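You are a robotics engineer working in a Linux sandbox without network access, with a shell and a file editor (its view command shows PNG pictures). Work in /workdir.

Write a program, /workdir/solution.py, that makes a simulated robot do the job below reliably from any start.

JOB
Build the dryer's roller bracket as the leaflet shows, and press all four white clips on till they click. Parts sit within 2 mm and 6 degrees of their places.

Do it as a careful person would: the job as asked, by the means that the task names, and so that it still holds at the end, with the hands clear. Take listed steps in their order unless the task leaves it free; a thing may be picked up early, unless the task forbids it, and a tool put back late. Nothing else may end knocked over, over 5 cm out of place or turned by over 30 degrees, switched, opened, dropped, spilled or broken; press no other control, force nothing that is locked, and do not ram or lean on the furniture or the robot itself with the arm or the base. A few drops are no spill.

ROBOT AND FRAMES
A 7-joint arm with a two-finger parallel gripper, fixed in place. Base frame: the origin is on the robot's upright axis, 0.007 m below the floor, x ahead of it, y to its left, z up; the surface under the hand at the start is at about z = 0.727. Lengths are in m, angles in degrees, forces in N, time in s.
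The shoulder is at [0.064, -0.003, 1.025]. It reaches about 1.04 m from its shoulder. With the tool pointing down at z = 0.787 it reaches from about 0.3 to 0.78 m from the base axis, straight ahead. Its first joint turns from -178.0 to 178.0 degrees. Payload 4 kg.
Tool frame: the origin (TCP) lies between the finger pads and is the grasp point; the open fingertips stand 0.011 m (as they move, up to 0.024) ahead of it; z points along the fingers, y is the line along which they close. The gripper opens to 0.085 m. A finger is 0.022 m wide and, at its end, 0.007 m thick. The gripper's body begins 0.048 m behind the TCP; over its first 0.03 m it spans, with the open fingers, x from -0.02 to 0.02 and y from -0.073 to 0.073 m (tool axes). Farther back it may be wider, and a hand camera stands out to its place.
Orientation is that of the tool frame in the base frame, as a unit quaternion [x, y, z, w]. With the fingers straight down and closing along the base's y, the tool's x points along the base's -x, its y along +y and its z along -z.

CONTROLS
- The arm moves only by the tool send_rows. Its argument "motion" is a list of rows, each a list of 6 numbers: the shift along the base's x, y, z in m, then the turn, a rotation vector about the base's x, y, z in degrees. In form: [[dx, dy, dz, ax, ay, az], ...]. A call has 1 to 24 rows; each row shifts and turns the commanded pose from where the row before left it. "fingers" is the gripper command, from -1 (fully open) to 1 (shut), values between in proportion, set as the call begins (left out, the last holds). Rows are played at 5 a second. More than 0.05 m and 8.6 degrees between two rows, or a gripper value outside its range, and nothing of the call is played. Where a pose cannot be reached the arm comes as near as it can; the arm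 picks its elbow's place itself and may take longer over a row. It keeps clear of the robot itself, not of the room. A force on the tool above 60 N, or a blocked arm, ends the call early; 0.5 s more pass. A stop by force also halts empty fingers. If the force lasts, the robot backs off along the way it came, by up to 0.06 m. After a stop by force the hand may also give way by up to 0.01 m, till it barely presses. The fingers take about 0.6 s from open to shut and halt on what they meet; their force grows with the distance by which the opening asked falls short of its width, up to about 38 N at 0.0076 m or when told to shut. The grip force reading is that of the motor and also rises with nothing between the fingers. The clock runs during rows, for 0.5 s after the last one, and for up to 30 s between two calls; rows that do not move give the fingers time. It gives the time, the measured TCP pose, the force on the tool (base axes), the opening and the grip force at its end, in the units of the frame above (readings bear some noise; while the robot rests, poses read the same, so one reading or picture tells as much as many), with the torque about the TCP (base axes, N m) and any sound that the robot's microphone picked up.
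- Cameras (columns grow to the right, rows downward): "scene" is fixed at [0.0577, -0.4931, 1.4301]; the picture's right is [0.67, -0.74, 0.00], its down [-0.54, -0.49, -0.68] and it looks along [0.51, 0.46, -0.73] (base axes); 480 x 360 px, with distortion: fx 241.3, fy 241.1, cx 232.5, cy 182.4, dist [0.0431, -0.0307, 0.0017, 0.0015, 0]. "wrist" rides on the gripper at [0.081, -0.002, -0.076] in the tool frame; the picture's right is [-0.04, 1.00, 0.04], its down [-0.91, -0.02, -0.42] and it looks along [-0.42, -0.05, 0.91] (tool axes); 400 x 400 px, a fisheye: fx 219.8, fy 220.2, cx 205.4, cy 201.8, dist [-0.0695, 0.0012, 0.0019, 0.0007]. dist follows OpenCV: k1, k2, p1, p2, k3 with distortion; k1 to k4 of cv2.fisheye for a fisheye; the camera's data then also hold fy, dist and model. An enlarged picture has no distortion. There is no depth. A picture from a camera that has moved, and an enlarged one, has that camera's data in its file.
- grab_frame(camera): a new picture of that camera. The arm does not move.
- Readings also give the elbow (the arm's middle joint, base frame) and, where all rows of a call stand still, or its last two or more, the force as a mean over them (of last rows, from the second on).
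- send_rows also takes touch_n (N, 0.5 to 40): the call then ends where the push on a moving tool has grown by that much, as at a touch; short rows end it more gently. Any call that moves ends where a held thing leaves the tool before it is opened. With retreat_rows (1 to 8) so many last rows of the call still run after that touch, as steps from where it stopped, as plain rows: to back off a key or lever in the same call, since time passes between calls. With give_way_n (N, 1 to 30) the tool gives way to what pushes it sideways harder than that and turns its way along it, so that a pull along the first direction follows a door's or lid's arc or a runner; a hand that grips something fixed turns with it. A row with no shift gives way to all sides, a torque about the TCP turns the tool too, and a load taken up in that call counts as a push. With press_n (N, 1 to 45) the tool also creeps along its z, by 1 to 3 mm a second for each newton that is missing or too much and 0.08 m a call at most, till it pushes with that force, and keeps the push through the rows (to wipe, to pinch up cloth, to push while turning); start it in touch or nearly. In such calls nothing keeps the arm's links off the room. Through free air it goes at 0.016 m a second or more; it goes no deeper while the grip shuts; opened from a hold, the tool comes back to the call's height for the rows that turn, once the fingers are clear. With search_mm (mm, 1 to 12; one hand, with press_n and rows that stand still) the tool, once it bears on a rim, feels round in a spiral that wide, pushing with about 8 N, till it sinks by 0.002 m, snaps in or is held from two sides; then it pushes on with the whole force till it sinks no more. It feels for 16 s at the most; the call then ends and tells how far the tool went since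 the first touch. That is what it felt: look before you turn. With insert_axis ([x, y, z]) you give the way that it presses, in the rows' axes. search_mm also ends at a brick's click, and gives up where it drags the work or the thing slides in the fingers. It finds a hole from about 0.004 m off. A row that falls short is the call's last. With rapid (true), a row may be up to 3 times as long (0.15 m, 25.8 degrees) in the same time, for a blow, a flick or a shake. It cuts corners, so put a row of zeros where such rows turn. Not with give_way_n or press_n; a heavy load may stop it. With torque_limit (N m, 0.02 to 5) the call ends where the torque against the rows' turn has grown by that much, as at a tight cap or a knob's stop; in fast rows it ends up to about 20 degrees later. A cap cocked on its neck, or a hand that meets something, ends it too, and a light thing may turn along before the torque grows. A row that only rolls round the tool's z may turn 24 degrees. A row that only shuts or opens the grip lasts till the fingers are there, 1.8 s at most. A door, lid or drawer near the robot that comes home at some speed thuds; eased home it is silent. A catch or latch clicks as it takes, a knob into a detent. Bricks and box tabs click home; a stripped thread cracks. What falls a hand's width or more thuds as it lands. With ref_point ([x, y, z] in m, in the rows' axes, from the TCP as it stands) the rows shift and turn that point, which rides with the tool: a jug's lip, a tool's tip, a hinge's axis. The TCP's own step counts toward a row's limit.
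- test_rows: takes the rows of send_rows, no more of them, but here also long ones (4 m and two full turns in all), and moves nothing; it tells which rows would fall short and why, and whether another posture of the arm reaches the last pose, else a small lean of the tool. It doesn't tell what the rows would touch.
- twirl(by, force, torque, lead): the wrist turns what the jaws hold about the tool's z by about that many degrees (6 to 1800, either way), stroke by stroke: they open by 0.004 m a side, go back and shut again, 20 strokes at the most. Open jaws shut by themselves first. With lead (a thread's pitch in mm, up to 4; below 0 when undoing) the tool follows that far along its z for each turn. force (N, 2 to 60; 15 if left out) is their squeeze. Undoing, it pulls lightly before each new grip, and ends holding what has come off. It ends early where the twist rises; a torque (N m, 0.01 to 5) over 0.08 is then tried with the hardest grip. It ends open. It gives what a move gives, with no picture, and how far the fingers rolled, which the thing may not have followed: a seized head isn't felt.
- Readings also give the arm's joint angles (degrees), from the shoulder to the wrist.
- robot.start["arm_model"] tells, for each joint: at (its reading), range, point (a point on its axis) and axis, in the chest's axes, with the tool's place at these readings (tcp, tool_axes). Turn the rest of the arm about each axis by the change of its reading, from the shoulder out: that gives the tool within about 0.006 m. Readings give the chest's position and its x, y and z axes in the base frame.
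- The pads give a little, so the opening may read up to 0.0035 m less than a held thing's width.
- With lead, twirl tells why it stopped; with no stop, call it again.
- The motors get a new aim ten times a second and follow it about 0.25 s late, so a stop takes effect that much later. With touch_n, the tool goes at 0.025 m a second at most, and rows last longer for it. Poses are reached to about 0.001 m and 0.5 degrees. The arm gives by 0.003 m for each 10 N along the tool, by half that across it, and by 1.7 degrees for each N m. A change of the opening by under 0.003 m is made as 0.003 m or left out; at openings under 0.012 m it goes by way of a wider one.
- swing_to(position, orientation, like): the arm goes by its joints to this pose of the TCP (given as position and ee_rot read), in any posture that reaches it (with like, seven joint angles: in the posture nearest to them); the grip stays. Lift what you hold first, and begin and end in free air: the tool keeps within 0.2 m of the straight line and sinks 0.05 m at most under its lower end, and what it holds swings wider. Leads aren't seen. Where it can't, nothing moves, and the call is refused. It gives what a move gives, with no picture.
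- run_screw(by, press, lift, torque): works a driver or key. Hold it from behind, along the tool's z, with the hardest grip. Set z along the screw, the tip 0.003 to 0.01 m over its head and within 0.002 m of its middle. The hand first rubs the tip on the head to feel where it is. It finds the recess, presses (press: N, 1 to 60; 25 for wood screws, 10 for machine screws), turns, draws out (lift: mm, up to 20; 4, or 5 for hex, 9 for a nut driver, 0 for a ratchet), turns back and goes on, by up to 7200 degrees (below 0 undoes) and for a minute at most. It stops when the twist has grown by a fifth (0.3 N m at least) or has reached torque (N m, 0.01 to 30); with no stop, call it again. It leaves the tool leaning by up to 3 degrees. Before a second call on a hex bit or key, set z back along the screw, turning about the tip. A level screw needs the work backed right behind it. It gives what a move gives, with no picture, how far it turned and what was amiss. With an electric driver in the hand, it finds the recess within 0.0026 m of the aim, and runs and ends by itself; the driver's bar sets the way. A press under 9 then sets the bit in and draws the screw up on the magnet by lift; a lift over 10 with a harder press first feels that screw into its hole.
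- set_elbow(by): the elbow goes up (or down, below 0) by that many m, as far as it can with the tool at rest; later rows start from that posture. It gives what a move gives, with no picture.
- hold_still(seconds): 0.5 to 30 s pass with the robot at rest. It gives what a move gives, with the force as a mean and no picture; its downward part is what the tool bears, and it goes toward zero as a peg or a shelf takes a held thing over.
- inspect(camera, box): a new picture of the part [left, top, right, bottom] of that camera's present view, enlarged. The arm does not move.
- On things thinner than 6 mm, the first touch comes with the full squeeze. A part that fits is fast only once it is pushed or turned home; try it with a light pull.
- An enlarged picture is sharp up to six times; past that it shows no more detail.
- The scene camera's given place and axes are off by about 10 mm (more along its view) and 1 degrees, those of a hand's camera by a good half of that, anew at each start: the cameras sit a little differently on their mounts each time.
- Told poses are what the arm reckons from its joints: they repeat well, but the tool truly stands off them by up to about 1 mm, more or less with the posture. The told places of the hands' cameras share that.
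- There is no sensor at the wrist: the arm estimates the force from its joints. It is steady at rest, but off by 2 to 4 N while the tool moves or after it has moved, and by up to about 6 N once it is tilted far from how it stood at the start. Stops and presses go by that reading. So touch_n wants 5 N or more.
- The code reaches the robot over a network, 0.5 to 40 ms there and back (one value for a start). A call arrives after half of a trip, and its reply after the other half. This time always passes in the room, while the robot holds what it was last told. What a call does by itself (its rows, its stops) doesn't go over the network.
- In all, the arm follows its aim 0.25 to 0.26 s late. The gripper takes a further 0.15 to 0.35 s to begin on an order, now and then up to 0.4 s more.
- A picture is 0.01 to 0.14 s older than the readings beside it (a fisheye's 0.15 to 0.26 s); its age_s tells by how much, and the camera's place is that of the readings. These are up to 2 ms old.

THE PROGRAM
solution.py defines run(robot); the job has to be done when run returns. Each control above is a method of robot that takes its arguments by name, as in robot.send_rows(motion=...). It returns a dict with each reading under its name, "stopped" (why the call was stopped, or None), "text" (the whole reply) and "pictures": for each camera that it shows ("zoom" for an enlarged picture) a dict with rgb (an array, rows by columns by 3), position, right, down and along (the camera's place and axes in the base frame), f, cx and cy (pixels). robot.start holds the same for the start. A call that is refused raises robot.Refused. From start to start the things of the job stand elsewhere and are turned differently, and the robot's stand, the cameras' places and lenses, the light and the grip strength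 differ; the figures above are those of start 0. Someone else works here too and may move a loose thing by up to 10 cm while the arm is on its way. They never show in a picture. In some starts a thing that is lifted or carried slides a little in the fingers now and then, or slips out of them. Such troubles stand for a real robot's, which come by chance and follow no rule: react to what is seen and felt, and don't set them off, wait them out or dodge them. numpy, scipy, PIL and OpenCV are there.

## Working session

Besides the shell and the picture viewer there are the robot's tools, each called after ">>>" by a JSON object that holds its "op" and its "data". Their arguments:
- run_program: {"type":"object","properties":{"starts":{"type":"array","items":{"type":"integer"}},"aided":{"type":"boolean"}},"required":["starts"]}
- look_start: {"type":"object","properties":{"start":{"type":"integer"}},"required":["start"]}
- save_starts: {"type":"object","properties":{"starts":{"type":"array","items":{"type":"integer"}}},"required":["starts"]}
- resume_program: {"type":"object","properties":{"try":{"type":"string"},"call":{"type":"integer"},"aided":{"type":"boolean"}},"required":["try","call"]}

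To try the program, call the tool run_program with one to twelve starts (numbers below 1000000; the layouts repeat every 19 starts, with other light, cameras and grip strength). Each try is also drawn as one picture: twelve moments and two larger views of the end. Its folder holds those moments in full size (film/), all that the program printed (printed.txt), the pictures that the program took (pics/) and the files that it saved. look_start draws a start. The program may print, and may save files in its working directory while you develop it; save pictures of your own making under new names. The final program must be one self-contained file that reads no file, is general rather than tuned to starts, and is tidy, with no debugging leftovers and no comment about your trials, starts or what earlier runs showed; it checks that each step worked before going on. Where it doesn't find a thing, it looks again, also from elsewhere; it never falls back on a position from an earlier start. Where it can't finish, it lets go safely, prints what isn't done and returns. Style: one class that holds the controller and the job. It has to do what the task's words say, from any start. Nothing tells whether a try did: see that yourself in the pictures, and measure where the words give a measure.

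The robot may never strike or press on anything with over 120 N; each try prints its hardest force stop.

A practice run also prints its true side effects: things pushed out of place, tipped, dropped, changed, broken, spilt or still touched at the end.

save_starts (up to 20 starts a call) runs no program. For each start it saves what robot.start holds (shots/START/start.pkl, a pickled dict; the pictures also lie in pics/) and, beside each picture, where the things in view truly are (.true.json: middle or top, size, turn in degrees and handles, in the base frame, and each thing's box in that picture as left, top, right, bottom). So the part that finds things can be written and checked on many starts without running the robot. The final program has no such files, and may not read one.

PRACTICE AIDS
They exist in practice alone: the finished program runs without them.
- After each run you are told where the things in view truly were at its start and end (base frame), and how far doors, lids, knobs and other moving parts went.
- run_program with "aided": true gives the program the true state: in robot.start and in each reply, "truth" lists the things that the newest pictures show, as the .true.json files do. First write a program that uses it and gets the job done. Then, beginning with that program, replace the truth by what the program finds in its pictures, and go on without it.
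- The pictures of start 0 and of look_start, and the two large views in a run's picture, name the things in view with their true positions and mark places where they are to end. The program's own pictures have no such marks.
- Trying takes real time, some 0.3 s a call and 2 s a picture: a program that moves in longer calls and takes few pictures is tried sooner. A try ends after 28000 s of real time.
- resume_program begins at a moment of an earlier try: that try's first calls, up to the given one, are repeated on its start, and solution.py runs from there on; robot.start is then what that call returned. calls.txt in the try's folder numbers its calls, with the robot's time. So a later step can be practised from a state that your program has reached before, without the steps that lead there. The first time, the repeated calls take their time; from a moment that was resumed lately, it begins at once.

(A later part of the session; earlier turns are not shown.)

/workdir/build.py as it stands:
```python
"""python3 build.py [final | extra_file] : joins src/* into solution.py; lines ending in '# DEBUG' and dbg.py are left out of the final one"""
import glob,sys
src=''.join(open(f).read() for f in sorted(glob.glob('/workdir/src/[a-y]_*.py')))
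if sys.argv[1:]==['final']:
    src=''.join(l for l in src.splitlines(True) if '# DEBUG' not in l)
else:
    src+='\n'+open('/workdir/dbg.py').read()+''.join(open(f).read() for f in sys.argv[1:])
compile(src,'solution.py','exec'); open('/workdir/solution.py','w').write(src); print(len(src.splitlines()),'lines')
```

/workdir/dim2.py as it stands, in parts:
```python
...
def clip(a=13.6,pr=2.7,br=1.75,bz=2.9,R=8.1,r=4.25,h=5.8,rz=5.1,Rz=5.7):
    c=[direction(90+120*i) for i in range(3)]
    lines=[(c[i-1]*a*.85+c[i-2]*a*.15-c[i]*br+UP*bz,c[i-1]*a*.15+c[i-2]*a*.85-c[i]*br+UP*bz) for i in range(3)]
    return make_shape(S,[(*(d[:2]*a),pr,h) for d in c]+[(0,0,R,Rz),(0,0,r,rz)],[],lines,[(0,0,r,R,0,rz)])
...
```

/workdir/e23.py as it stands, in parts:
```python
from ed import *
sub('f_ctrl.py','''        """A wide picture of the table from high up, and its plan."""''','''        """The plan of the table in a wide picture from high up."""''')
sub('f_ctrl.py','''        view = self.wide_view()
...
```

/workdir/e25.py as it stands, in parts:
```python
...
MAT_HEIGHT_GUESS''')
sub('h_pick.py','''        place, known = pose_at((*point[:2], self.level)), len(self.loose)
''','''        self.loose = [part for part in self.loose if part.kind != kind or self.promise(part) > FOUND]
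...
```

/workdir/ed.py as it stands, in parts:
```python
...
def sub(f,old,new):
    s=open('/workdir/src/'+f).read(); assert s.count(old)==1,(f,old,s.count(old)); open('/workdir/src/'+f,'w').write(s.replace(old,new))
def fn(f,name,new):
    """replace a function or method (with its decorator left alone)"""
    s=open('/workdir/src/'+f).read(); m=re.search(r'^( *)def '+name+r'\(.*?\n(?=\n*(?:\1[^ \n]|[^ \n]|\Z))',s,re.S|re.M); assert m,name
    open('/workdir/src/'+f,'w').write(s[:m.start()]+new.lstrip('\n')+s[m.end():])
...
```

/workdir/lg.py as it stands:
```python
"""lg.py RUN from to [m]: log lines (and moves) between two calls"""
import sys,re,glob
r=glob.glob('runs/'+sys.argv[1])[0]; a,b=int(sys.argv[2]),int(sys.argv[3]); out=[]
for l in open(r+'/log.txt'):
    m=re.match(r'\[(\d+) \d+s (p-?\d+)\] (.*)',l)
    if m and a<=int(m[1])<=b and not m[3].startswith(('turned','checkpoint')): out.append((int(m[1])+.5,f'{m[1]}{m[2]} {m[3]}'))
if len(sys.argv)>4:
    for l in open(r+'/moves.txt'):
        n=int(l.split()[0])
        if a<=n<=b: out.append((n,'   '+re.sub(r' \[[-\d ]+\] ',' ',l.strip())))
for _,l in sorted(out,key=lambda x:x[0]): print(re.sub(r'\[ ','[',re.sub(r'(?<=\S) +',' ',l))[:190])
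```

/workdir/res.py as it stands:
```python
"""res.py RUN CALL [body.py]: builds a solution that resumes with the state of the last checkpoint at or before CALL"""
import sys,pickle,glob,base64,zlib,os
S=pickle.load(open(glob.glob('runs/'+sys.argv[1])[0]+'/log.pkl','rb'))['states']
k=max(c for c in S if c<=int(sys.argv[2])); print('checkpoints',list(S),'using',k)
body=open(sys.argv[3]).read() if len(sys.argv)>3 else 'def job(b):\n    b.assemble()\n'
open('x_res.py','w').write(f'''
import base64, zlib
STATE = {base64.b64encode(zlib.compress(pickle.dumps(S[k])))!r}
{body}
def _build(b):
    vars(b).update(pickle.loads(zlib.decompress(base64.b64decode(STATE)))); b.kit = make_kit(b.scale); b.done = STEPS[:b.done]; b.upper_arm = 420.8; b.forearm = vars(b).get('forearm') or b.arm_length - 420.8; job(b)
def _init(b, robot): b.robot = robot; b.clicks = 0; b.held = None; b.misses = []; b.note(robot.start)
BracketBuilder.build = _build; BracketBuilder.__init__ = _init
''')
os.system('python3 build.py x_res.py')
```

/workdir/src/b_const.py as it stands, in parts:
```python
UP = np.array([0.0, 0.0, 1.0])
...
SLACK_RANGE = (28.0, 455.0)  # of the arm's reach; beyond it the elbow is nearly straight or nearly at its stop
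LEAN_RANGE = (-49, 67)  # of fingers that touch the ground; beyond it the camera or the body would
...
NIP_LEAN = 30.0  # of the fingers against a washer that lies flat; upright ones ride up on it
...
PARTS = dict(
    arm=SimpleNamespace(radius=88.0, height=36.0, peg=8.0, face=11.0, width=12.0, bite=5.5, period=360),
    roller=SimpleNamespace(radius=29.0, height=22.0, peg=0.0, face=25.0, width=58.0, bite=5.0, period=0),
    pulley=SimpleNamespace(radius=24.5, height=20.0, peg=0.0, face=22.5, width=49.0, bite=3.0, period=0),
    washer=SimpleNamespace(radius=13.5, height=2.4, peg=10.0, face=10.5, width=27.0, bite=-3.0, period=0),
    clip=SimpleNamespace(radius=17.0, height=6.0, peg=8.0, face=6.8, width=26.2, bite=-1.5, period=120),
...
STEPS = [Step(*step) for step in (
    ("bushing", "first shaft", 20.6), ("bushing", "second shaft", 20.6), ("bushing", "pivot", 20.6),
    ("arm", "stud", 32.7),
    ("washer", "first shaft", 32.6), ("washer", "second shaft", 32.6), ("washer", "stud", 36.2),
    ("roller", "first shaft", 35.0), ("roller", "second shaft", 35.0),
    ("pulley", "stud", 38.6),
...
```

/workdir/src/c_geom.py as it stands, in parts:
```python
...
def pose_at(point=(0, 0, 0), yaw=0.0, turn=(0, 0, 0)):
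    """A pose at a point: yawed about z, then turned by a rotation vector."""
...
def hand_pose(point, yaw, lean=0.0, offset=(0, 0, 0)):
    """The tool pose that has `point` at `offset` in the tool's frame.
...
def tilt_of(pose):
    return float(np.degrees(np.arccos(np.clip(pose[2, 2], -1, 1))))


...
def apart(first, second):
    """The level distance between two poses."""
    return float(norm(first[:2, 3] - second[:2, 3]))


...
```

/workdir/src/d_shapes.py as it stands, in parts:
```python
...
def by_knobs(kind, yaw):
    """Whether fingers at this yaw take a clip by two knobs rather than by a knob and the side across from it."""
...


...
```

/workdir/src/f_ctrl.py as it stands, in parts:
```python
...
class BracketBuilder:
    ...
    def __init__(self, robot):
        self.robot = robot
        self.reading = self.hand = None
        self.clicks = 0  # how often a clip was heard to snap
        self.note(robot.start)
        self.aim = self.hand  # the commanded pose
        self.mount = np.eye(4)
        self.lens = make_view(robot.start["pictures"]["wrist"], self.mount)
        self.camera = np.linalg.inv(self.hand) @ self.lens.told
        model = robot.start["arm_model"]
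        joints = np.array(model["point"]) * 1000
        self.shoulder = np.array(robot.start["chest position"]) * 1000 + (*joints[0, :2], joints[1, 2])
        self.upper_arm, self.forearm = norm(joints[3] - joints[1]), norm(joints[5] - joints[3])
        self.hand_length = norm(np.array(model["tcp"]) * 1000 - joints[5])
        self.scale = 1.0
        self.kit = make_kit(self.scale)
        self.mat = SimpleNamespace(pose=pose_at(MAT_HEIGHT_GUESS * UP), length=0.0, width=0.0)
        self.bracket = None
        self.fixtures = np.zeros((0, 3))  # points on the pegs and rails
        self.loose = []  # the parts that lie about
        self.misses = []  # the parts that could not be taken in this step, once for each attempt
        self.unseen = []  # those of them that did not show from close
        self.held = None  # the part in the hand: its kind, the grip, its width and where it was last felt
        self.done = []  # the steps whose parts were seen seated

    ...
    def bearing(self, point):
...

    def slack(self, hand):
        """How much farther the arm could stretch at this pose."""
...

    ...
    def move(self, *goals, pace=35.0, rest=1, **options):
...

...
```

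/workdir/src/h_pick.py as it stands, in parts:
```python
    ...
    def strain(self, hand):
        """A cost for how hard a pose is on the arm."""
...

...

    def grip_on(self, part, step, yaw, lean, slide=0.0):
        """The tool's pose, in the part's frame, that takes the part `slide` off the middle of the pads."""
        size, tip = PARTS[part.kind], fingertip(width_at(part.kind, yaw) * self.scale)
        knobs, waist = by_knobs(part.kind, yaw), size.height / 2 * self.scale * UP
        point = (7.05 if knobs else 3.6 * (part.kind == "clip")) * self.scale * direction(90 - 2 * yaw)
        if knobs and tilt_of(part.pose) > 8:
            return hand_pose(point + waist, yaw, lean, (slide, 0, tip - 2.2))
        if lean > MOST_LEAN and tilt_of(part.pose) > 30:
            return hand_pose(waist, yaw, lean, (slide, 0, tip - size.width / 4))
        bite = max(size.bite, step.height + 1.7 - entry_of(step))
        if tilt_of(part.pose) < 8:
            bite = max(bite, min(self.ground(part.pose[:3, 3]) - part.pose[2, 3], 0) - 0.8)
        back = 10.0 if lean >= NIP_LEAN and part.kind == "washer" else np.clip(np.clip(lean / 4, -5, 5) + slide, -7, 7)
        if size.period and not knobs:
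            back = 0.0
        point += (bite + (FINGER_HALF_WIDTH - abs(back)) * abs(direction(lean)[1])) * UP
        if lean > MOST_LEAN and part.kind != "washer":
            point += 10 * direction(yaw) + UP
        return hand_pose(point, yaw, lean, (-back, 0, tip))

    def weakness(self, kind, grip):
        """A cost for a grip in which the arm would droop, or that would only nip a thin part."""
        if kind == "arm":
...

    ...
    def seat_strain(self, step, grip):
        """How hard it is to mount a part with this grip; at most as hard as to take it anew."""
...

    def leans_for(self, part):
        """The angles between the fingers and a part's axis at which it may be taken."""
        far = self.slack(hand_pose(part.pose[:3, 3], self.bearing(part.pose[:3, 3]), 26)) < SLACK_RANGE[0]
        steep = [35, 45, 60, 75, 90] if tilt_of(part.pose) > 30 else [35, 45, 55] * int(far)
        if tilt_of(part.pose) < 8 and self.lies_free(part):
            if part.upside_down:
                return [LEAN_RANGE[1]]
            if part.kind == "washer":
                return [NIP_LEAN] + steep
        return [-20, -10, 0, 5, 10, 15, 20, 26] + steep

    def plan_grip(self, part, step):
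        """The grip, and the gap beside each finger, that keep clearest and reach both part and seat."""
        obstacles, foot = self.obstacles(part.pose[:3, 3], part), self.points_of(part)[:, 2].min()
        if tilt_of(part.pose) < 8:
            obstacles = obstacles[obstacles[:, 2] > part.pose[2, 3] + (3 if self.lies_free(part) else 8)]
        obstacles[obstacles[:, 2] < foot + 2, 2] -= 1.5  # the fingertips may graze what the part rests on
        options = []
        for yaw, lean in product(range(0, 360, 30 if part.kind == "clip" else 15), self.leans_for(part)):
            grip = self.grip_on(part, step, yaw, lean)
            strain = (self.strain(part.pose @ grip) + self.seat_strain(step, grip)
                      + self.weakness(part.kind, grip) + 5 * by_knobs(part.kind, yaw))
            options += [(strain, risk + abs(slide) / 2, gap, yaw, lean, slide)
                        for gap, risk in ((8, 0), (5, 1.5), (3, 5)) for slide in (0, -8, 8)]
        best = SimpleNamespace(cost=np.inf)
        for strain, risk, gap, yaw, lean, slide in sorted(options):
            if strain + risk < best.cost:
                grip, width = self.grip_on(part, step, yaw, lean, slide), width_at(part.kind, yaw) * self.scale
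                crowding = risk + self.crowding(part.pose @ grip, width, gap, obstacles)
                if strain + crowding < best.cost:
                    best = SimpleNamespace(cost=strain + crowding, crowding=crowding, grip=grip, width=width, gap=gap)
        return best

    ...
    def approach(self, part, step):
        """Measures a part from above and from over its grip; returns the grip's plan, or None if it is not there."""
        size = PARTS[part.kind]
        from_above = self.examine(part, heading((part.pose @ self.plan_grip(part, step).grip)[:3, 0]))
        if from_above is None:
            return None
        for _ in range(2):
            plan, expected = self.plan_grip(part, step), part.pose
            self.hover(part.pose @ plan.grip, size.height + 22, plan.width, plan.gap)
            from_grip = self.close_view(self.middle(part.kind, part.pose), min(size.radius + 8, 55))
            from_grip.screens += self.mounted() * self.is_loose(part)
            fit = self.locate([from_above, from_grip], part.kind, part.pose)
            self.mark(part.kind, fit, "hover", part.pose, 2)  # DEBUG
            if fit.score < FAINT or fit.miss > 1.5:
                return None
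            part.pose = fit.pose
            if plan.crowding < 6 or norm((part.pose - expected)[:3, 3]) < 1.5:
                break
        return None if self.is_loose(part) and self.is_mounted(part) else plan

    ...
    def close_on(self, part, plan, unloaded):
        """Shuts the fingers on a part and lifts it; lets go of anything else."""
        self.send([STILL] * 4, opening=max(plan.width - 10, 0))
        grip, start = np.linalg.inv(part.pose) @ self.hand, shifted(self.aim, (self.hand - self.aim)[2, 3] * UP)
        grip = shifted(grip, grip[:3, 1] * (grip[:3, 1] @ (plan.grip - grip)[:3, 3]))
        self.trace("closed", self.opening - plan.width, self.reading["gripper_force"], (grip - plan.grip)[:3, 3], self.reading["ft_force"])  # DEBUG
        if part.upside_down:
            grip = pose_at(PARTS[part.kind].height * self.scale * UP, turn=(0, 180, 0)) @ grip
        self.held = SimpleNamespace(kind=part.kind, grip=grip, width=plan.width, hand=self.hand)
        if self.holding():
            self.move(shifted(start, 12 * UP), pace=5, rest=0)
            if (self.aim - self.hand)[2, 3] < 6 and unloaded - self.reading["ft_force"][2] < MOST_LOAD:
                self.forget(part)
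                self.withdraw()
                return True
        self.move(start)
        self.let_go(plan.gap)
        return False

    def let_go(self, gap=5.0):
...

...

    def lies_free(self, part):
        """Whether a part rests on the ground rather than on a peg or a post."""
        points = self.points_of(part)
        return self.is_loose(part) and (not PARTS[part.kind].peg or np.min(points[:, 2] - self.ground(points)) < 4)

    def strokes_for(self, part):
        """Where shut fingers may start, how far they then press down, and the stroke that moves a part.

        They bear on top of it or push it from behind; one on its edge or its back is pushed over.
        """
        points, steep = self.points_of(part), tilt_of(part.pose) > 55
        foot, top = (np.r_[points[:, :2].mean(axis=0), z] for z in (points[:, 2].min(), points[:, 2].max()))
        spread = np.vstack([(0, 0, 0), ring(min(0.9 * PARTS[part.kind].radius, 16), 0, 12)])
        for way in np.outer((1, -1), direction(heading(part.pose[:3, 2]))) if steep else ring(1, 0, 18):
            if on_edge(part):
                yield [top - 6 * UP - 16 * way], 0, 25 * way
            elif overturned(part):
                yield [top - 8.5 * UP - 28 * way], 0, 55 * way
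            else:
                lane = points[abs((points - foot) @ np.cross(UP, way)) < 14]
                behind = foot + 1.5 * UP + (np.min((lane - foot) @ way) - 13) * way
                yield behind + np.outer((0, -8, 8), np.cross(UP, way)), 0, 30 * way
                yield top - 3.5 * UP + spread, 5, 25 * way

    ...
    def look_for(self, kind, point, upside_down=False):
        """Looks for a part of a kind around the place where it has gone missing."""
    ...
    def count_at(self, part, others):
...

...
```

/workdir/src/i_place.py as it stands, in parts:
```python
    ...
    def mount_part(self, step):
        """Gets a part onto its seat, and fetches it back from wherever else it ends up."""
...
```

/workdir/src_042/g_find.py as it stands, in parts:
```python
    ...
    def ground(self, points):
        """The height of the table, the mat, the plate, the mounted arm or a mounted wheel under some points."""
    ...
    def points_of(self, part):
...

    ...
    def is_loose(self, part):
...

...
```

```bash
cd /workdir && grep NIP runs/051_start256/log.txt | cut -d']' -f2- | cut -c1-100 | sort -s -k2,3; grep -n -i "stopped" runs/051_start256/moves.txt | cut -c150-330
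```

```text
 NIP (22, 11.5, 8, 0.8, 'fast') 149.0 OK [ 548.   -332.73] -0.06 -0.06 -0.06 0.08 0.78 [0.0, -1.7, 4
 NIP (22, 11.5, 8, 0.8, 'fast') 135.0 OK [ 548.07 -331.76] -1.06 -1.06 -1.06 0.38 0.88 [1.2, -0.9, 3
 NIP (22, 11.5, 8, 0.8, 'fast') 124.0 OK [ 548.04 -332.77] -0.76 -0.76 -0.76 -0.22 1.28 [1.3, 0.3, 4
 NIP (22, 11.5, 8, 0.8, 'fast') 146.0 FAIL [ 548.06 -332.46] -10.26 -10.26 -10.26 -0.12 3.28 [1.5, -
 NIP (22, 11.5, 8, 0.8, 'fast') 157.0 OK [ 548.02 -331.91] -0.36 -0.36 -0.76 -0.72 0.78 [1.5, -0.4, 
 NIP (22, 11.5, 8, 0.8, 'fast') 173.0 FAIL [ 547.9  -332.53] -9.96 -9.96 -9.96 -0.32 1.08 [1.2, -0.6
 NIP (22, 11.5, 8, 0.8, 'fast') 160.0 OK [ 548.32 -332.17] -0.76 -0.76 -0.76 -0.52 1.08 [0.7, 0.1, 3
 NIP (22, 11.5, 8, 0.8, 'fast') 169.0 OK [ 548.33 -332.02] -0.76 -0.76 -0.76 -0.22 0.78 [2.4, -0.4, 
 NIP (30, 10, 8, 0.8, 'fast') 161.0 OK [ 539.1  -352.88] -0.76 -0.76 -0.76 0.05 1.15 [1.3, -2.4, 4.3
 NIP (30, 11, 8, 0.8, 'fast') 150.0 FAIL [ 548.14 -332.13] -9.96 -9.96 -10.26 0.45 3.25 [2.2, -2.4, 
 NIP (30, 11, 8, 0.8, 'fast') 135.0 OK [ 548.52 -332.09] -1.06 -1.06 -1.06 0.15 0.85 [1.3, 0.0, 3.3]
 NIP (30, 11, 8, 0.8, 'fast') 123.0 FAIL [ 547.91 -332.29] -10.26 -10.26 -9.96 -0.15 3.15 [0.5, -2.1
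 NIP (30, 11, 8, 0.8, 'fast') 148.0 FAIL [ 547.96 -333.05] -9.66 -9.66 -9.66 0.35 3.05 [1.5, -1.3, 4
 NIP (30, 11, 8, 0.8, 'fast') 156.0 FAIL [ 548.2  -332.74] -9.66 -9.66 -9.66 0.05 3.25 [2.1, 0.2, 2.
 NIP (30, 11, 8, 0.8, 'fast') 174.0 FAIL [ 548.22 -332.35] -9.96 -9.96 -9.96 -0.45 3.15 [1.0, -0.5, 
 NIP (30, 11, 8, 0.8, 'fast') 155.0 OK [ 562.92 -335.56] -0.76 -0.76 -0.76 -0.55 1.55 [2.1, -0.6, 2.
 NIP (30, 11, 8, 0.8, 'fast') 169.0 OK [ 548.53 -332.78] -0.76 -0.76 -0.76 -0.05 0.85 [1.4, -0.8, 1.
 NIP (30, 12, 8, 0.8, 'fast') 149.0 OK [ 550.41 -330.71] -0.06 -0.06 -0.06 -0.05 0.75 [1.6, 0.1, 2.3
 NIP (30, 12, 8, 0.8, 'fast') 135.0 OK [ 548.67 -332.74] -1.06 -1.06 -1.06 -0.25 1.05 [2.6, -0.1, 2.
 NIP (30, 12, 8, 0.8, 'fast') 127.0 OK [ 551.13 -328.86] -0.76 -0.76 -0.76 -0.25 1.45 [1.6, -1.3, 5.
 NIP (30, 12, 8, 0.8, 'fast') 142.0 OK [ 550.14 -332.7 ] -0.76 -0.76 -0.76 -0.35 1.05 [0.2, -0.7, 3.
 NIP (30, 12, 8, 0.8, 'fast') 162.0 OK [ 544.74 -331.76] -0.76 -0.76 -0.76 0.35 0.95 [1.0, -1.7, 3.0
 NIP (30, 12, 8, 0.8, 'fast') 170.0 OK [ 544.78 -329.36] -0.76 -0.76 -0.76 -0.65 0.75 [-0.3, 0.1, 2.
 NIP (30, 12, 8, 0.8, 'fast') 169.0 OK [ 545.55 -328.11] -0.76 -0.76 -0.76 -0.15 0.85 [1.7, -1.7, 3.
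 NIP (30, 12, 8, 0.8, 'fast') 168.0 OK [ 548.5  -333.37] -0.76 -0.76 -0.76 -0.35 1.05 [2.2, -2.8, 3.
 NIP (35, 12, 8, 0.8, 'fast') 149.0 FAIL [ 547.4  -333.49] -9.66 -9.66 -9.96 -0.14 1.16 [0.1, -0.7, 
 NIP (35, 12, 8, 0.8, 'fast') 135.0 OK [ 548.79 -333.96] -1.06 -1.06 -1.06 0.56 0.86 [1.0, -0.6, 3.4
 NIP (35, 12, 8, 0.8, 'fast') 129.0 OK [ 548.34 -331.15] -0.76 -0.76 -0.76 0.16 0.96 [1.6, -2.5, 1.9
 NIP (35, 12, 8, 0.8, 'fast') 158.0 OK [ 543.72 -339.95] -0.76 -0.76 -0.76 -0.14 1.16 [2.6, -2.8, 2.
 NIP (35, 12, 8, 0.8, 'fast') 177.0 OK [ 544.18 -326.47] -0.36 -0.36 -0.36 -0.44 0.96 [-1.1, 0.1, 4.
 NIP (35, 12, 8, 0.8, 'fast') 166.0 OK [ 555.89 -335.5 ] -1.06 -1.06 -1.06 -0.04 0.96 [1.8, -0.6, 4.
 NIP (35, 12, 8, 0.8, 'fast') 161.0 OK [ 548.   -333.67] -0.76 -0.76 -0.76 -0.24 1.06 [1.3, -0.5, 3.
 NIP (35, 12, 8, 0.8, 'fast') 168.0 OK [ 547.72 -333.47] -0.76 -0.76 -0.76 0.36 0.96 [0.9, 1.0, 3.8]
 NIP (35, 13, 8, 0.8, 'fast') 132.0 OK [ 559.22 -336.12] -0.76 -0.76 -0.76 -0.34 0.66 [1.9, -1.2, 3.
 NIP (35, 13, 8, 0.8, 'fast') 135.0 OK [ 547.95 -333.43] -1.06 -1.06 -1.06 -0.24 0.96 [0.3, -0.3, 2.
 NIP (35, 13, 8, 0.8, 'fast') 123.0 OK [ 548.19 -332.45] -0.36 -0.36 -0.36 -0.04 0.86 [0.5, -0.4, 3.
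 NIP (35, 13, 8, 0.8, 'fast') 148.0 OK [ 548.28 -332.03] -0.36 -0.36 -0.36 -0.34 0.76 [4.1, -0.5, 4.
 NIP (35, 13, 8, 0.8, 'fast') 157.0 OK [ 548.   -332.58] -0.76 -0.76 -0.76 -0.54 1.26 [-1.3, 1.0, 4.
 NIP (35, 13, 8, 0.8, 'fast') 173.0 FAIL [ 547.77 -332.47] -0.76 -0.76 -12.26 -0.14 1.36 [1.8, -1.1,
 NIP (35, 13, 8, 0.8, 'fast') 162.0 OK [ 548.38 -332.52] -0.76 -0.76 -0.76 -0.04 0.66 [2.4, -0.4, 3.
 NIP (35, 13, 8, 0.8, 'fast') 168.0 OK [ 547.94 -332.55] -0.76 -0.76 -0.76 -0.14 0.86 [2.4, -0.3, 2.
112] ['stopped in row 4: the held thing left the tool; the commanded pose is now the measured one']
 115] ['stopped in row 2: the held thing left the tool; the commanded pose is now the measured one']
row 4: the held thing left the tool; the commanded pose is now the measured one']
5 109] ['stopped in row 3: the held thing left the tool; the commanded pose is now the measured one']
e held thing left the tool; the commanded pose is now the measured one']
row 5: the held thing left the tool; the commanded pose is now the measured one']
```

```bash
cd /workdir && cp -r src src_048 && python3 - <<'E'
from ed import *
fn('h_pick.py','leans_for','''    def ways_to_take(self, part):
        """The sides from which a part may be taken, each with an angle between the fingers and its axis.

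        A flat washer that has slipped from under the fingers is next nipped at other places of its rim.
        """
        yaws = range(0, 360, 30 if part.kind == "clip" else 15)
        far = self.slack(hand_pose(part.pose[:3, 3], self.bearing(part.pose[:3, 3]), 26)) < SLACK_RANGE[0]
        steep = [35, 45, 60, 75, 90] if tilt_of(part.pose) > 30 else [35, 45, 55] * int(far)
        if tilt_of(part.pose) < 8 and self.lies_free(part):
            if part.upside_down:
                return product(yaws, [LEAN_RANGE[1]])
            if part.kind == "washer":
                return product(yaws[self.count_at(part, self.misses) % 2::2], [NIP_LEAN] + steep)
        return product(yaws, [-20, -10, 0, 5, 10, 15, 20, 26] + steep)
''')
sub('h_pick.py','''        for yaw, lean in product(range(0, 360, 30 if part.kind == "clip" else 15), self.leans_for(part)):''','''        for yaw, lean in self.ways_to_take(part):''')
E
grep -n "leans_for" src/*.py; grep -n "def examine" -A28 src/g_find.py; grep -n "def identify" -A30 src/g_find.py; sed -n 98,125p src/d_shapes.py
```

```text
168:    def examine(self, part, yaw, floors=()):
169-        """Looks straight down on a part from close; returns the view, or None if the part has gone."""
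170-        size, point = PARTS[part.kind], self.middle(part.kind, part.pose)
171-        hand = min((self.raised(self.above(point, 3.2 * size.radius, turn, lean))
172-                    for lean in range(-20, 41, 10) for turn in (yaw, self.bearing(point))),
173-                   key=lambda hand: self.strain(hand) + abs(wrap(heading(hand[:3, 0]) - yaw)) / 10)
174-        self.travel(self.within_reach(hand))
175-        view = self.close_view(point, size.radius + 22)
176-        seen = self.identify(view, part.kind, point, 20, [part.pose[2, 3], *floors], last_seen=[part.pose])
177-        self.mark(part.kind, seen, "examine")  # DEBUG
178-        if seen is None:
179-            return None
180-        part.pose, part.score = seen.pose, seen.score
181-        return view
182-
183-    def post_views(self, point, hand, radius, forward=35, aside=55):
184-        """Views of a point on a post from the left and from the right, with the hand turned like `hand`."""
185-        views = []
186-        for side in (-aside, aside):
187-            eye = carry(pose_at(point, heading(hand[:3, 0])), (forward, side, 0))
188-            self.travel(self.within_reach(self.raised(shifted(hand, eye - (hand @ self.camera @ self.mount)[:3, 3]))))
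189-            views.append(self.close_view(point, radius))
190-            views[-1].screens += self.mounted()
191-        return views
192-
193-    def locate(self, views, kind, pose):
194-        """Measures a part that two views show near a pose."""
195-        shape = self.kit[kind]
196-        pose = max((fit_part(views, kind, shape, shifted(pose, lift * UP)) for lift in (0, -3, 3, -7, 7)),
37:    def identify(self, view, kind, point, radius, floors=(), sharp_views=(), last_seen=()):
38-        """The part of this kind that a view shows within `radius` of a point, or None.
39-
40-        It may lie as it was last seen, on the ground, on its peg, or at one of the heights in `floors`.
41-        """
42-        shape, best, most = self.kit[kind], None, 0.0
43-        floors = [*floors, self.ground(point) + PARTS[kind].peg * self.scale,
44-                  *self.ground(point + ring(PARTS[kind].radius, 0, 8))]
45-        floors = [z for index, z in enumerate(floors) if all(abs(z - other) > 3 for other in floors[:index])]
46-        level, tilted = ([shifted(stance, (*point[:2], z)) for z in floors[:1 if sharp_views else None]
47-                          for stance in stances(kind, self.scale, tipped)] for tipped in (False, True))
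48-        for poses, tipped in ((level, False), (last_seen, False), (tilted, True)):
49-            if not poses or (best and best.score > SURE):
50-                continue
51-            matches = search_shape(view, shape, poses, radius, 2.0 if radius > 100 else 0.7)
52-            if tipped:
53-                matches = distinct(match for match in matches if has_colour(view, kind, shape, match.pose, self.scale))
54-            for match in matches[:None if tipped else 6]:
55-                fit = fit_part(sharp_views or [view], kind, shape, match.pose)
56-                evidence = (fit.score - FOUND) * sum(len(edges.points) for edges in fit.edges) ** 0.8
57-                if evidence > most * (1 + 0.15 * tipped) and fit.weakest > 0.3 \
58-                        and has_colour(view, kind, shape, fit.pose, self.scale):
59-                    best, most = make_part(kind, fit.pose, fit.score), evidence
60-                    best.weakest = fit.weakest  # DEBUG
61-        return best
62-
63-    def level_places(self, view, kind, floors):
64-        """The places where a view may show a level part at one of some heights above the mat, the likeliest first."""
65-        tops = self.level + (np.array(floors) + PARTS[kind].height) * self.scale
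66-        peaks = [peak for top in tops for peak in likely_places(view, kind, self.kit[kind], top)]
67-        return [point for _, point in sorted(peaks, key=lambda peak: -peak[0])]
@cache
def stances(kind, scale, tipped):
    """The ways in which a part may lie on the plane z = 0."""
    size = PARTS[kind]
    if not tipped:
        return [pose_at(yaw=yaw) for yaw in range(0, size.period or 1, 2 if kind == "arm" else 10)]
    if kind == "arm":
        turns = [(way, tilt, 0) for tilt in (-155, -125, -110, -92, -45, 45, 92, 110, 125, 155)
                 for way in range(0, 360, 3)]
    elif kind == "clip":
        turns = [(way, tilt, yaw) for tilt in (25, 45, 65, 90) for way in range(0, 360, 30 if tilt < 60 else 15)
                 for yaw in range(0, 120, 30 if tilt < 60 else 120)]
    else:
        turns = [(way, tilt, 0) for tilt in (15, 30, 45, 65, 90) for way in range(0, 360, 45 if tilt < 40 else 12)]
    poses = [pose_at(yaw=way) @ pose_at(yaw=yaw, turn=(tilt, 0, 0)) for way, tilt, yaw in turns]
    points = make_kit(scale)[kind].points
    return [shifted(pose, -np.r_[pose[:2, 2] * size.height / 2 * scale, (points @ pose[2, :3]).min()])
            for pose in poses]


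def posts_of(step):
    """The posts that pass through a step's part."""
    return ("stop pin", "pivot") if step.kind == "arm" else (step.post,)


def top_of(step):
    return POSTS[posts_of(step)[-1]].shoulder + TIP_LENGTH
```

```bash
cd /workdir && cat > body.py <<'E'
def job(b):
    b.aim = b.hand; b.unseen = []
    b.loose = [p for p in b.loose if apart(p.pose, pose_at((528, -275, 0))) > 15]
    b.look_for('washer', np.array((538.8, -352.6, 732.0)))
    b.mount_part(STEPS[4])
E
python3 res.py 048_start256 242 body.py | tail -1
```

```text
checkpoints [48, 74, 99, 124, 171, 409, 434, 459, 484, 512, 537, 562, 587, 643, 690, 740, 788] using 171
```

>>> {"op": "resume_program", "data": {"try": "048_start256", "call": 242}}

```text
start 256: the program ran to its end; ended at 621 s after 91 calls; force stops 0; side effects: none; picture: runs/052_start256/film.png
truly, at the start (base frame, m): dryer roller bracket middle [0.472, -0.516, 0.764], turned -123.0 degrees; bronze bushing middle [0.519, -0.152, 0.726], turned -141.0 degrees; red fiber washer middle [0.528, -0.275, 0.742], turned 32.0 degrees; black drum roller middle [0.582, -0.086, 0.731], turned 151.0 degrees; red fiber washer middle [0.572, -0.234, 0.742], turned -115.0 degrees; bronze bushing middle [0.248, -0.362, 0.726], turned 131.0 degrees; red fiber washer middle [0.244, -0.545, 0.742], turned -168.0 degrees; black drum roller middle [0.185, -0.668, 0.742], turned -69.0 degrees; red fiber washer middle [0.199, -0.586, 0.742], turned -133.0 degrees; bronze bushing middle [0.699, -0.136, 0.726], turned 29.0 degrees; idler arm middle [0.403, -0.425, 0.756], turned -137.0 degrees; red fiber washer middle [0.481, -0.32, 0.742], turned 62.0 degrees; yellow idler pulley middle [0.3, -0.478, 0.741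], turned -169.0 degrees; white retaining clip middle [0.613, -0.282, 0.742], turned -144.0 degrees; white retaining clip middle [0.247, -0.628, 0.742], turned -118.0 degrees; white retaining clip middle [0.615, -0.188, 0.742], turned -128.0 degrees
truly, at the end (base frame, m): dryer roller bracket middle [0.477, -0.52, 0.764], turned -125.0 degrees; bronze bushing middle [0.412, -0.612, 0.757], turned 165.0 degrees; red fiber washer middle [0.543, -0.427, 0.764], turned 174.0 degrees; black drum roller middle [0.582, -0.086, 0.731], turned 151.0 degrees; red fiber washer middle [0.572, -0.234, 0.742], turned -115.0 degrees; bronze bushing middle [0.543, -0.427, 0.757], turned 141.0 degrees; red fiber washer middle [0.244, -0.545, 0.742], turned -168.0 degrees; black drum roller middle [0.185, -0.668, 0.742], turned -69.0 degrees; red fiber washer middle [0.2, -0.586, 0.742], turned -133.0 degrees; idler arm middle [0.467, -0.515, 0.779], turned -125.0 degrees; red fiber washer middle [0.481, -0.32, 0.742], turned 62.0 degrees; yellow idler pulley middle [0.3, -0.478, 0.741], turned -169.0 degrees; white retaining clip middle [0.614, -0.282, 0.742], turned -144.0 degrees; white retaining clip middle [0.247, -0.628, 0.742], turned -118.0 degrees; white retaining clip middle [0.615, -0.188, 0.742], turned -128.0 degrees; white retaining clip middle [0.152, -0.626, 0.742], turned -148.0 degrees
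built 620
```

```bash
cd /workdir && python3 lg.py 052_start256 0 400 | cut -c1-130 | head -60
```

```text
3p1 zoom washer 1.0 [539.27 -352.55 732.09] tilt 0.81
3p1 found washer 1.0 [539.27 -352.55 732.09] tilt 0.81
3p1 candidates 1.0
3p1 ===== ('washer', 'first shaft', 32.6)
5p2 examine washer 1.0 [538.76 -352.6 731.89] tilt 0.09
7p3 hover washer 0.99 [-0.05 -0.23 0.81] miss 0.46
7p3 plan 17.89 0.0 gap 8 lean 30.0 slack 103.06
10p3 closed -9.66 0.0 [-0.96 -1.66 2.56] [0.0, -2.7, 4.4]
13p3 ===== ('washer', 'first shaft', 32.6)
15p4 examine washer 1.0 [537.53 -350.19 731.81] tilt 0.2
17p5 hover washer 0.98 [-0.04 -0.34 0.3 ] miss 0.65
17p5 DRAG washer [0. 0. 22.36] 5 [12.5 21.65 0. ]
26p7 zoom washer 1.0 [538.4 -349.95 731.71] tilt 0.31
26p7 found washer 1.0 [538.4 -349.95 731.71] tilt 0.31
26p7 candidates 1.0
26p7 ===== ('washer', 'first shaft', 32.6)
28p8 examine washer 1.0 [537.86 -349.75 731.9 ] tilt 0.06
30p9 hover washer 0.98 [-0.03 -0.22 0.74] miss 0.45
30p9 plan 17.85 0.0 gap 8 lean 30.0 slack 105.85
33p9 closed -9.96 0.0 [-0.56 -0.95 2.81] [1.8, -2.5, 3.3]
36p9 ===== ('washer', 'first shaft', 32.6)
38p10 examine washer 1.0 [538.21 -348.2 732.15] tilt 0.11
40p11 hover washer 0.98 [-0.04 -0.2 -0.07] miss 0.40
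40p11 plan 18.28 0.0 gap 8 lean 30.0 slack 70.17
44p11 closed -1.06 40.7 [-0.04 -0.13 0.77] [1.3, -1.4, 4.2]
50p13 post first shaft 0.38 [3.15 -0.04 -5.92] miss 7.10
54p15 post first shaft 0.25 [2.91 1.32 -4.05] miss 9.73
74p25 bracket [478.65 -519.25 732.17] -125.28 [0.5 0.63 0.5 0.63 0.41 0.58]
78p27 post first shaft 0.84 [-0.99 -0.42 -0.89] miss 0.06
80p28 held washer 0.9 [-0.53 -0.43 0. ] [0. 0. 0.]
80p28 free washer 0.91 [-0.88 -0.4 -1.37] [0.4 4.6 -0. ]
83p28 feel 1.0 [-0.13 0.32 0.11] [1.1, 0.2, 1.2]
84p28 lowered True [0.07 0.02 0.81] [2.2, -0.5, 0.8]
84p28 felt True 1.24
90p30 seated washer 0.74 [0.22 0.62 0.06] miss 0.19
```

```bash
cd /workdir && python3 lg.py 052_start256 17 24 m | cut -c1-230; python3 lg.py 048_start256 208 215 m | cut -c1-230;  python3 lg.py 048_start256 223 230 m | cut -c1-230; grep -h "shove<take" runs/0[34]*/moves.txt | grep "'touch_n': 14" | sed -E 's/ \[[-0-9 ]+\] / /' | cut -c1-200 | tail -40
```

```text
17p5 hover washer 0.98 [-0.04 -0.34 0.3 ] miss 0.65
17p5 DRAG washer [0. 0. 22.36] 5 [12.5 21.65 0. ]
   18 withdraw<shove<take 5 [0. 0. 65.16] [536.3 -353.7 846.5] F [0.7, -0.6, -0.5] op 41.6 0.1 [-59 65 -30 47 1 86 117]
   19 shove<take<mount_part<job 3 [0. 0. 0.] {'fingers': 1.0} [536.4 -353.7 846.4] F [0.7, -0.6, -0.3] op 0.0 30.7 [-59 65 -30 47 1 86 117]
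   20 travel<hover<shove 21 [1.19 2.95 -77. ] {'fingers': 1.0} [538.1 -350.3 769.7] F [1.8, 0.9, 1.6] op 0.0 30.8 [-32 54 9 73 -9 53 17]
   21 shove<take<mount_part 4 [-0.08 -0. -15.07] {'touch_n': 8} [537.6 -350.5 758. ] F [-0.3, 1.9, 7.4] op 0.0 31.0 [-32 56 9 73 -9 52 17]
   22 shove<take<mount_part 7 [12.25 21.47 -1.48] {'touch_n': 14} [540.2 -348.8 758.1] F [2.1, 0.5, 1.9] op 0.0 30.6 ["stopped in row 4: the force on the tool changed by as much as was asked
   23 withdraw<shove<take 6 [0. 0. 86.1] [540.3 -348.6 844.1] F [2.2, 0.0, 1.5] op 0.0 30.7 [-31 49 10 70 -8 62 15]
   24 travel<look_down<look_for 10 [-51.74 53.82 123.98] {'fingers': -1.0} [488.5 -294.1 967.6] F [0.6, -0.9, 0.2] op 84.8 0.1 [-26 25 13 90 -7 55 5]
208p68 hover washer 0.98 [-0. -0.03 -0.78] miss 0.42
208p68 DRAG washer [10.52 6.07 22.36] 5 [12.5 21.65 0. ]
   209 withdraw<shove<take 5 [0. 0. 64.66] [530.7 -360. 846.8] F [2.5, -0.5, 0.1] op 41.6 0.2 [-62 59 -27 60 -6 73 108]
   210 shove<take<mount_part<assemb 3 [0. 0. 0.] {'fingers': 1.0} [530.7 -360. 846.7] F [2.6, -0.4, 0.2] op 0.0 31.9 [-62 59 -27 60 -6 73 108]
   211 travel<hover<shove 24 [12.12 8.92 -75.62] {'fingers': 1.0} [542.6 -350.7 771.8] F [1.0, -0.4, 1.0] op 0.0 31.5 [-29 55 15 72 -15 55 1]
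   212 travel<hover<shove 1 [0. 0. 0.] {'fingers': 1.0} [542.6 -350.7 771.8] F [0.9, -0.4, 0.9] op 0.0 32.6 [-29 55 15 72 -15 55 1]
   213 shove<take<mount_part 4 [0.13 0.01 -15.28] {'touch_n': 8} [542.9 -351.3 757.8] F [1.7, 0.3, 3.6] op 0.0 31.9 [-29 56 15 72 -16 54 1]
   214 shove<take<mount_part 7 [12.35 21.01 -3.07] {'touch_n': 14} [554.2 -332.5 755.7] F [-0.2, -3.4, 6.3] op 0.0 31.0 [-27 56 15 72 -16 53 -1]
   215 withdraw<shove<take 6 [0. 0. 91.44] [555.1 -330.3 845.2] F [1.9, -0.9, -0.1] op 0.0 31.7 [-26 50 16 69 -14 64 -2]
223p72 hover washer 0.42 [-0.4 -0.35 1.37] miss 0.44
223p72 DRAG washer [-25.55 8. 25.78] 0 [30. 0. 0.]
   224 withdraw<shove<take 5 [0. 0. 63.4] [529.5 -359.1 846.7] F [1.0, -0.6, 1.0] op 41.6 0.1 [-66 61 -35 60 1 72 104]
   225 shove<take<mount_part<assemb 3 [0. 0. 0.] {'fingers': 1.0} [529.5 -359.2 846.6] F [1.0, -0.6, 1.0] op 0.0 33.3 [-66 61 -35 60 1 72 104]
   226 travel<hover<shove 14 [-22.66 9.69 -71.94] {'fingers': 1.0} [506.9 -349.3 775.3] F [1.5, 1.1, 0.3] op 0.0 33.2 [-45 52 -12 79 12 50 61]
   227 shove<take<mount_part 4 [0.04 0.09 -15.22] {'touch_n': 8} [507.1 -349.1 762. ] F [0.3, 1.3, 5.6] op 0.0 32.8 [-44 53 -12 79 12 48 61]
   228 shove<take<mount_part 9 [30.06 -0.09 2.44] {'touch_n': 14} [537.1 -349.9 761.8] F [1.1, 0.6, 1.6] op 0.0 33.2 [-42 56 -12 73 12 52 60]
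   229 withdraw<shove<take 6 [0. 0. 82.24] [537. -349.9 843.8] F [0.4, -0.3, 1.7] op 0.0 32.7 [-43 49 -12 70 11 62 61]
   230 travel<look_down<look_for 15 [-44.23 37.73 123.94] {'fingers': -1.0} [493.4 -311.6 967.9] F [0.3, -0.1, 0.3] op 85.1 0.0 [-34 27 3 87 -2 56 1]
11 shove<take<mount_part 9 [-23.49  -8.55  -5.  ] {'touch_n': 14} [732.   41.7 785.3] F [-2.0, -1.7, -2.9] op 0.0 22.0 
25 shove<take<mount_part 9 [23.3  18.81  0.05] {'touch_n': 14} [755.1  48.1 781.6] F [-1.3, -2.7, -1.2] op 0.0 26.5 ["stopped in row 9: the force on the tool changed by as much as was asked; the comma
11 shove<take<mount_part 9 [  5.05 -29.44  -0.37] {'touch_n': 14} [643.1 130.4 756.8] F [-2.7, 5.3, 4.3] op 0.0 35.6 
52 shove<take<mount_part 7 [ 21.9  -13.03  -0.25] {'touch_n': 14} [648.7 122.3 770.6] F [-2.6, 0.1, 4.5] op 0.0 35.2 ["stopped in row 6: the force on the tool changed by as much as was asked; the comm
87 shove<take<mount_part 9 [ -5.24 -29.83  -0.16] {'touch_n': 14} [644.7 120.8 754.1] F [-0.7, 3.2, 0.1] op 0.0 30.9 
126 shove<take<mount_part 8 [22.84 -9.63  0.35] {'touch_n': 14} [651.8 101.4 773.9] F [-2.4, 4.5, 2.3] op 0.0 35.0 ["stopped in row 8: the force on the tool changed by as much as was asked; the comman
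142 shove<take<mount_part 8 [25.14 -3.66 -0.35] {'touch_n': 14} [650.3 103.5 771.8] F [-2.3, 3.4, 3.5] op 0.0 35.4 ["stopped in row 7: the force on the tool changed by as much as was asked; the comman
183 shove<take<mount_part 7 [-24.9    2.28   0.  ] {'touch_n': 14} [645.2 101.6 776.7] F [-0.6, 4.2, 3.1] op 0.0 31.0 
701 shove<take<_t 8 [-12.06  21.56  -2.41] {'touch_n': 14} [695.5  31.5 783.5] F [0.9, -1.8, 4.9] op 0.0 31.9 
721 shove<take<_t 8 [ 15.35 -25.97   0.44] {'touch_n': 14} [706.1  30.9 781.5] F [-1.6, 1.3, 1.4] op 0.0 33.7 
734 shove<take<_t 8 [ 15.18 -25.79  -0.16] {'touch_n': 14} [710.   17.  781.7] F [-3.0, 3.0, 1.2] op 0.0 33.7 
747 shove<take<_t 8 [-4.1  24.54 -2.89] {'touch_n': 14} [698.   35.  783.5] F [-0.8, -1.9, 5.3] op 0.0 31.5 
778 shove<take<_t 8 [-11.2   22.01  -2.03] {'touch_n': 14} [700.5  37.3 783.2] F [0.3, -1.9, 5.4] op 0.0 32.1 
214 shove<take<mount_part 7 [12.35 21.01 -3.07] {'touch_n': 14} [ 554.2 -332.5  755.7] F [-0.2, -3.4, 6.3] op 0.0 31.0 
228 shove<take<mount_part 9 [30.06 -0.09  2.44] {'touch_n': 14} [ 537.1 -349.9  761.8] F [1.1, 0.6, 1.6] op 0.0 33.2 
```

```bash
cd /workdir && python3 - <<'E'
from ed import *
fn('h_pick.py','ways_to_take','''    def ways_to_take(self, part):
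        """The sides from which a part may be taken, each with an angle between the fingers and its axis.

        A flat washer that has slipped from under the fingers is next nipped at other places of its rim.
        """
        yaws = range(0, 360, 30 if part.kind == "clip" else 15)
        far = self.slack(hand_pose(part.pose[:3, 3], self.bearing(part.pose[:3, 3]), 26)) < SLACK_RANGE[0]
        steep = [35, 45, 60, 75, 90] if tilt_of(part.pose) > 30 else [35, 45, 55] * int(far)
        if self.needs_nip(part):
            return product(yaws[self.fumbles % 2::2], [NIP_LEAN / 2, NIP_LEAN] + steep)
        if part.upside_down and self.lies_flat(part):
            return product(yaws, [LEAN_RANGE[1]])
        return product(yaws, [-20, -10, 0, 5, 10, 15, 20, 26] + steep)
''')
sub('h_pick.py','''        back = 10.0 if lean >= NIP_LEAN and part.kind == "washer" else np.clip(np.clip(lean / 4, -5, 5) + slide, -7, 7)
        if size.period and not knobs:
            back = 0.0
''','''        back = np.clip(np.clip(lean / 4, -5, 5) + slide, -7, 7)
        if size.period and not knobs:
            back = 0.0
        elif self.needs_nip(part) or (part.kind == "washer" and lean > NIP_LEAN):
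            back = 10.0
''')
sub('h_pick.py','''            strain = (self.strain(part.pose @ grip) + self.seat_strain(step, grip)
                      + self.weakness(part.kind, grip) + 5 * by_knobs(part.kind, yaw))
''','''            strain = (self.strain(part.pose @ grip) + self.seat_strain(step, grip) + self.weakness(part.kind, grip)
                      + 5 * by_knobs(part.kind, yaw) + 15 * (lean < NIP_LEAN and self.needs_nip(part)))
''')
sub('h_pick.py','''                    best = SimpleNamespace(cost=strain + crowding, crowding=crowding, grip=grip, width=width, gap=gap)
''','''                    best = SimpleNamespace(cost=strain + crowding, crowding=crowding, way=(yaw, lean, slide),
                                           grip=grip, width=width, gap=gap)
''')
sub('h_pick.py','''            part.pose = fit.pose
            if plan.crowding < 6''','''            part.pose = fit.pose
            plan.grip = self.grip_on(part, step, *plan.way)
            if plan.crowding < 6''')
sub('h_pick.py','''        self.move(start)
        self.let_go(plan.gap)
''','''        self.fumbles += 1
        self.move(start)
        self.let_go(plan.gap)
''')
sub('h_pick.py','''    def lies_free(self, part):
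        """Whether a part rests on the ground rather than on a peg or a post."""
        points = self.points_of(part)
        return self.is_loose(part) and (not PARTS[part.kind].peg or np.min(points[:, 2] - self.ground(points)) < 4)

''','')
sub('h_pick.py','''    def grip_on(self, part,''','''    def lies_free(self, part):
        """Whether a part rests on the ground rather than on a peg or a post."""
        points = self.points_of(part)
        return self.is_loose(part) and (not PARTS[part.kind].peg or np.min(points[:, 2] - self.ground(points)) < 4)

    def lies_flat(self, part):
        return tilt_of(part.pose) < 8 and self.lies_free(part)

    def needs_nip(self, part):
        """Whether a part stands so little above the ground that only the fingertips' corners can take it."""
        return part.kind == "washer" and self.lies_flat(part)

    def grip_on(self, part,''')
sub('h_pick.py','''        spread = np.vstack''','''        foot[2] += min(PARTS[part.kind].height - 2.8, 1.5) - np.clip(foot[2] - self.ground(foot), 0, 3)
        spread = np.vstack''')
sub('h_pick.py','''behind = foot + 1.5 * UP + (np.min''','''behind = foot + (np.min''')
sub('f_ctrl.py','''        self.held = None  # the part in''','''        self.fumbles = 0  # how often the fingers have shut without taking a part
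        self.held = None  # the part in''')
E
sed -i 's/b.clicks = 0; b.held/b.clicks = 0; b.fumbles = 0; b.held/' res.py
grep -n "def is_loose" -A6 src/g_find.py; grep -n "def ground" -A16 src/g_find.py
cat > body.py <<'E'
def job(b):
    b.aim = b.hand; b.unseen = []
    b.loose = [p for p in b.loose if apart(p.pose, pose_at((528, -275, 0))) > 15]
    b.look_for('washer', np.array((532.8, -356.6, 732.0)))
    b.mount_part(STEPS[4])
E
python3 res.py 048_start256 197 body.py | tail -1
```

```text
97:    def is_loose(self, part):
98-        return any(other is part for other in self.loose)
99-
100-    def is_new(self, part):
101-        return not (self.is_mounted(part) or any(self.covers(other.kind, other.pose, part) for other in self.loose))
102-
103-    def remember(self, parts):
4:    def ground(self, points):
5-        """The height of the table, the mat, the plate, the mounted arm or a mounted wheel under some points."""
6-        heights = -MAT_THICKNESS * (depth_in(self.mat, points) < -MAT_RIM)
7-        places = local(self.bracket, points)[..., :2] / self.scale
8-        heights = np.where(np.all(np.abs(places) < BRACKET_HALF, axis=-1), PLATE_HEIGHT, heights)
9-        for kind, post, height in self.done:
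10-            offsets = places - (POSTS[post].x, POSTS[post].y)
11-            if kind == "arm":
12-                heights = np.where(over_arm(offsets), POSTS["stud"].foot, heights)
13-            elif kind in ("roller", "pulley"):
14-                heights = np.where(norm(offsets) < PARTS[kind].radius, height + PARTS[kind].height, heights)
15-        return self.level + heights * self.scale
16-
17-    def scenery(self, points):
18-        """How high the tub beside the mat and the leaflet behind it stand over some points."""
19-        x, y, _ = np.moveaxis(local(self.mat.pose, points), -1, 0)
20-        tub = 60.0 * ((x > self.mat.length / 2 + 26) & (y > -self.mat.width / 2 - 20))
checkpoints [48, 74, 99, 124, 171, 409, 434, 459, 484, 512, 537, 562, 587, 643, 690, 740, 788] using 171
```

>>> {"op": "resume_program", "data": {"try": "048_start256", "call": 195}}

```text
start 256: the program ran to its end; ended at 425 s after 28 calls; force stops 0; side effects: none; picture: runs/053_start256/film.png
truly, at the start (base frame, m): dryer roller bracket middle [0.472, -0.516, 0.764], turned -123.0 degrees; bronze bushing middle [0.519, -0.152, 0.726], turned -141.0 degrees; red fiber washer middle [0.528, -0.275, 0.742], turned 32.0 degrees; black drum roller middle [0.582, -0.086, 0.731], turned 151.0 degrees; red fiber washer middle [0.572, -0.234, 0.742], turned -115.0 degrees; bronze bushing middle [0.248, -0.362, 0.726], turned 131.0 degrees; red fiber washer middle [0.244, -0.545, 0.742], turned -168.0 degrees; black drum roller middle [0.185, -0.668, 0.742], turned -69.0 degrees; red fiber washer middle [0.199, -0.586, 0.742], turned -133.0 degrees; bronze bushing middle [0.699, -0.136, 0.726], turned 29.0 degrees; idler arm middle [0.403, -0.425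, 0.756], turned -137.0 degrees; red fiber washer middle [0.481, -0.32, 0.742], turned 62.0 degrees; yellow idler pulley middle [0.3, -0.478, 0.741], turned -169.0 degrees; white retaining clip middle [0.613, -0.282, 0.742], turned -144.0 degrees; white retaining clip middle [0.247, -0.628, 0.742], turned -118.0 degrees; white retaining clip middle [0.615, -0.188, 0.742], turned -128.0 degrees
truly, at the end (base frame, m): dryer roller bracket middle [0.472, -0.517, 0.764], turned -123.0 degrees; bronze bushing middle [0.41, -0.612, 0.757], turned 168.0 degrees; red fiber washer middle [0.534, -0.421, 0.764], turned 149.0 degrees; black drum roller middle [0.582, -0.086, 0.731], turned 151.0 degrees; red fiber washer middle [0.572, -0.234, 0.742], turned -115.0 degrees; bronze bushing middle [0.533, -0.422, 0.757], turned 143.0 degrees; red fiber washer middle [0.244, -0.545, 0.742], turned -168.0 degrees; black drum roller middle [0.185, -0.668, 0.742], turned -69.0 degrees; red fiber washer middle [0.199, -0.586, 0.742], turned -133.0 degrees; idler arm middle [0.461, -0.513, 0.779], turned -123.0 degrees; red fiber washer middle [0.481, -0.32, 0.742], turned 62.0 degrees; yellow idler pulley middle [0.3, -0.478, 0.741], turned -169.0 degrees; white retaining clip middle [0.614, -0.282, 0.742], turned -144.0 degrees; white retaining clip middle [0.247, -0.628, 0.742], turned -118.0 degrees; white retaining clip middle [0.615, -0.188, 0.742], turned -128.0 degrees; white retaining clip middle [0.152, -0.626, 0.742], turned -148.0 degrees
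built 423
```

```bash
cd /workdir && python3 lg.py 053_start256 0 400 | cut -c1-130 | head -60
```

```text
3p1 zoom washer 0.99 [532.71 -356.53 731.59] tilt 0.64
3p1 found washer 0.99 [532.71 -356.53 731.59] tilt 0.64
3p1 candidates 0.99
3p1 ===== ('washer', 'first shaft', 32.6)
5p2 examine washer 1.0 [532.19 -356.65 732.55] tilt 0.1
7p3 hover washer 0.91 [-0.01 -0.14 0.15] miss 0.27
7p3 plan 20.83 0.0 gap 8 lean 15.0 slack 128.32
10p3 closed -0.36 32.9 [-0.02 -0.04 0.83] [2.1, -0.2, 1.9]
16p5 post first shaft 0.92 [0.26 -0.35 -0.14] miss 0.19
18p6 held washer 0.6 [-0.27 -0.21 0. ] [0. 0. 0.]
18p6 free washer 0.77 [-1.22 -0.16 -1.31] [0.2 -0.7 -0. ]
22p6 felt False 25.27
27p8 seated washer 0.87 [-0.56 -0.31 -0.06] miss 0.05
```

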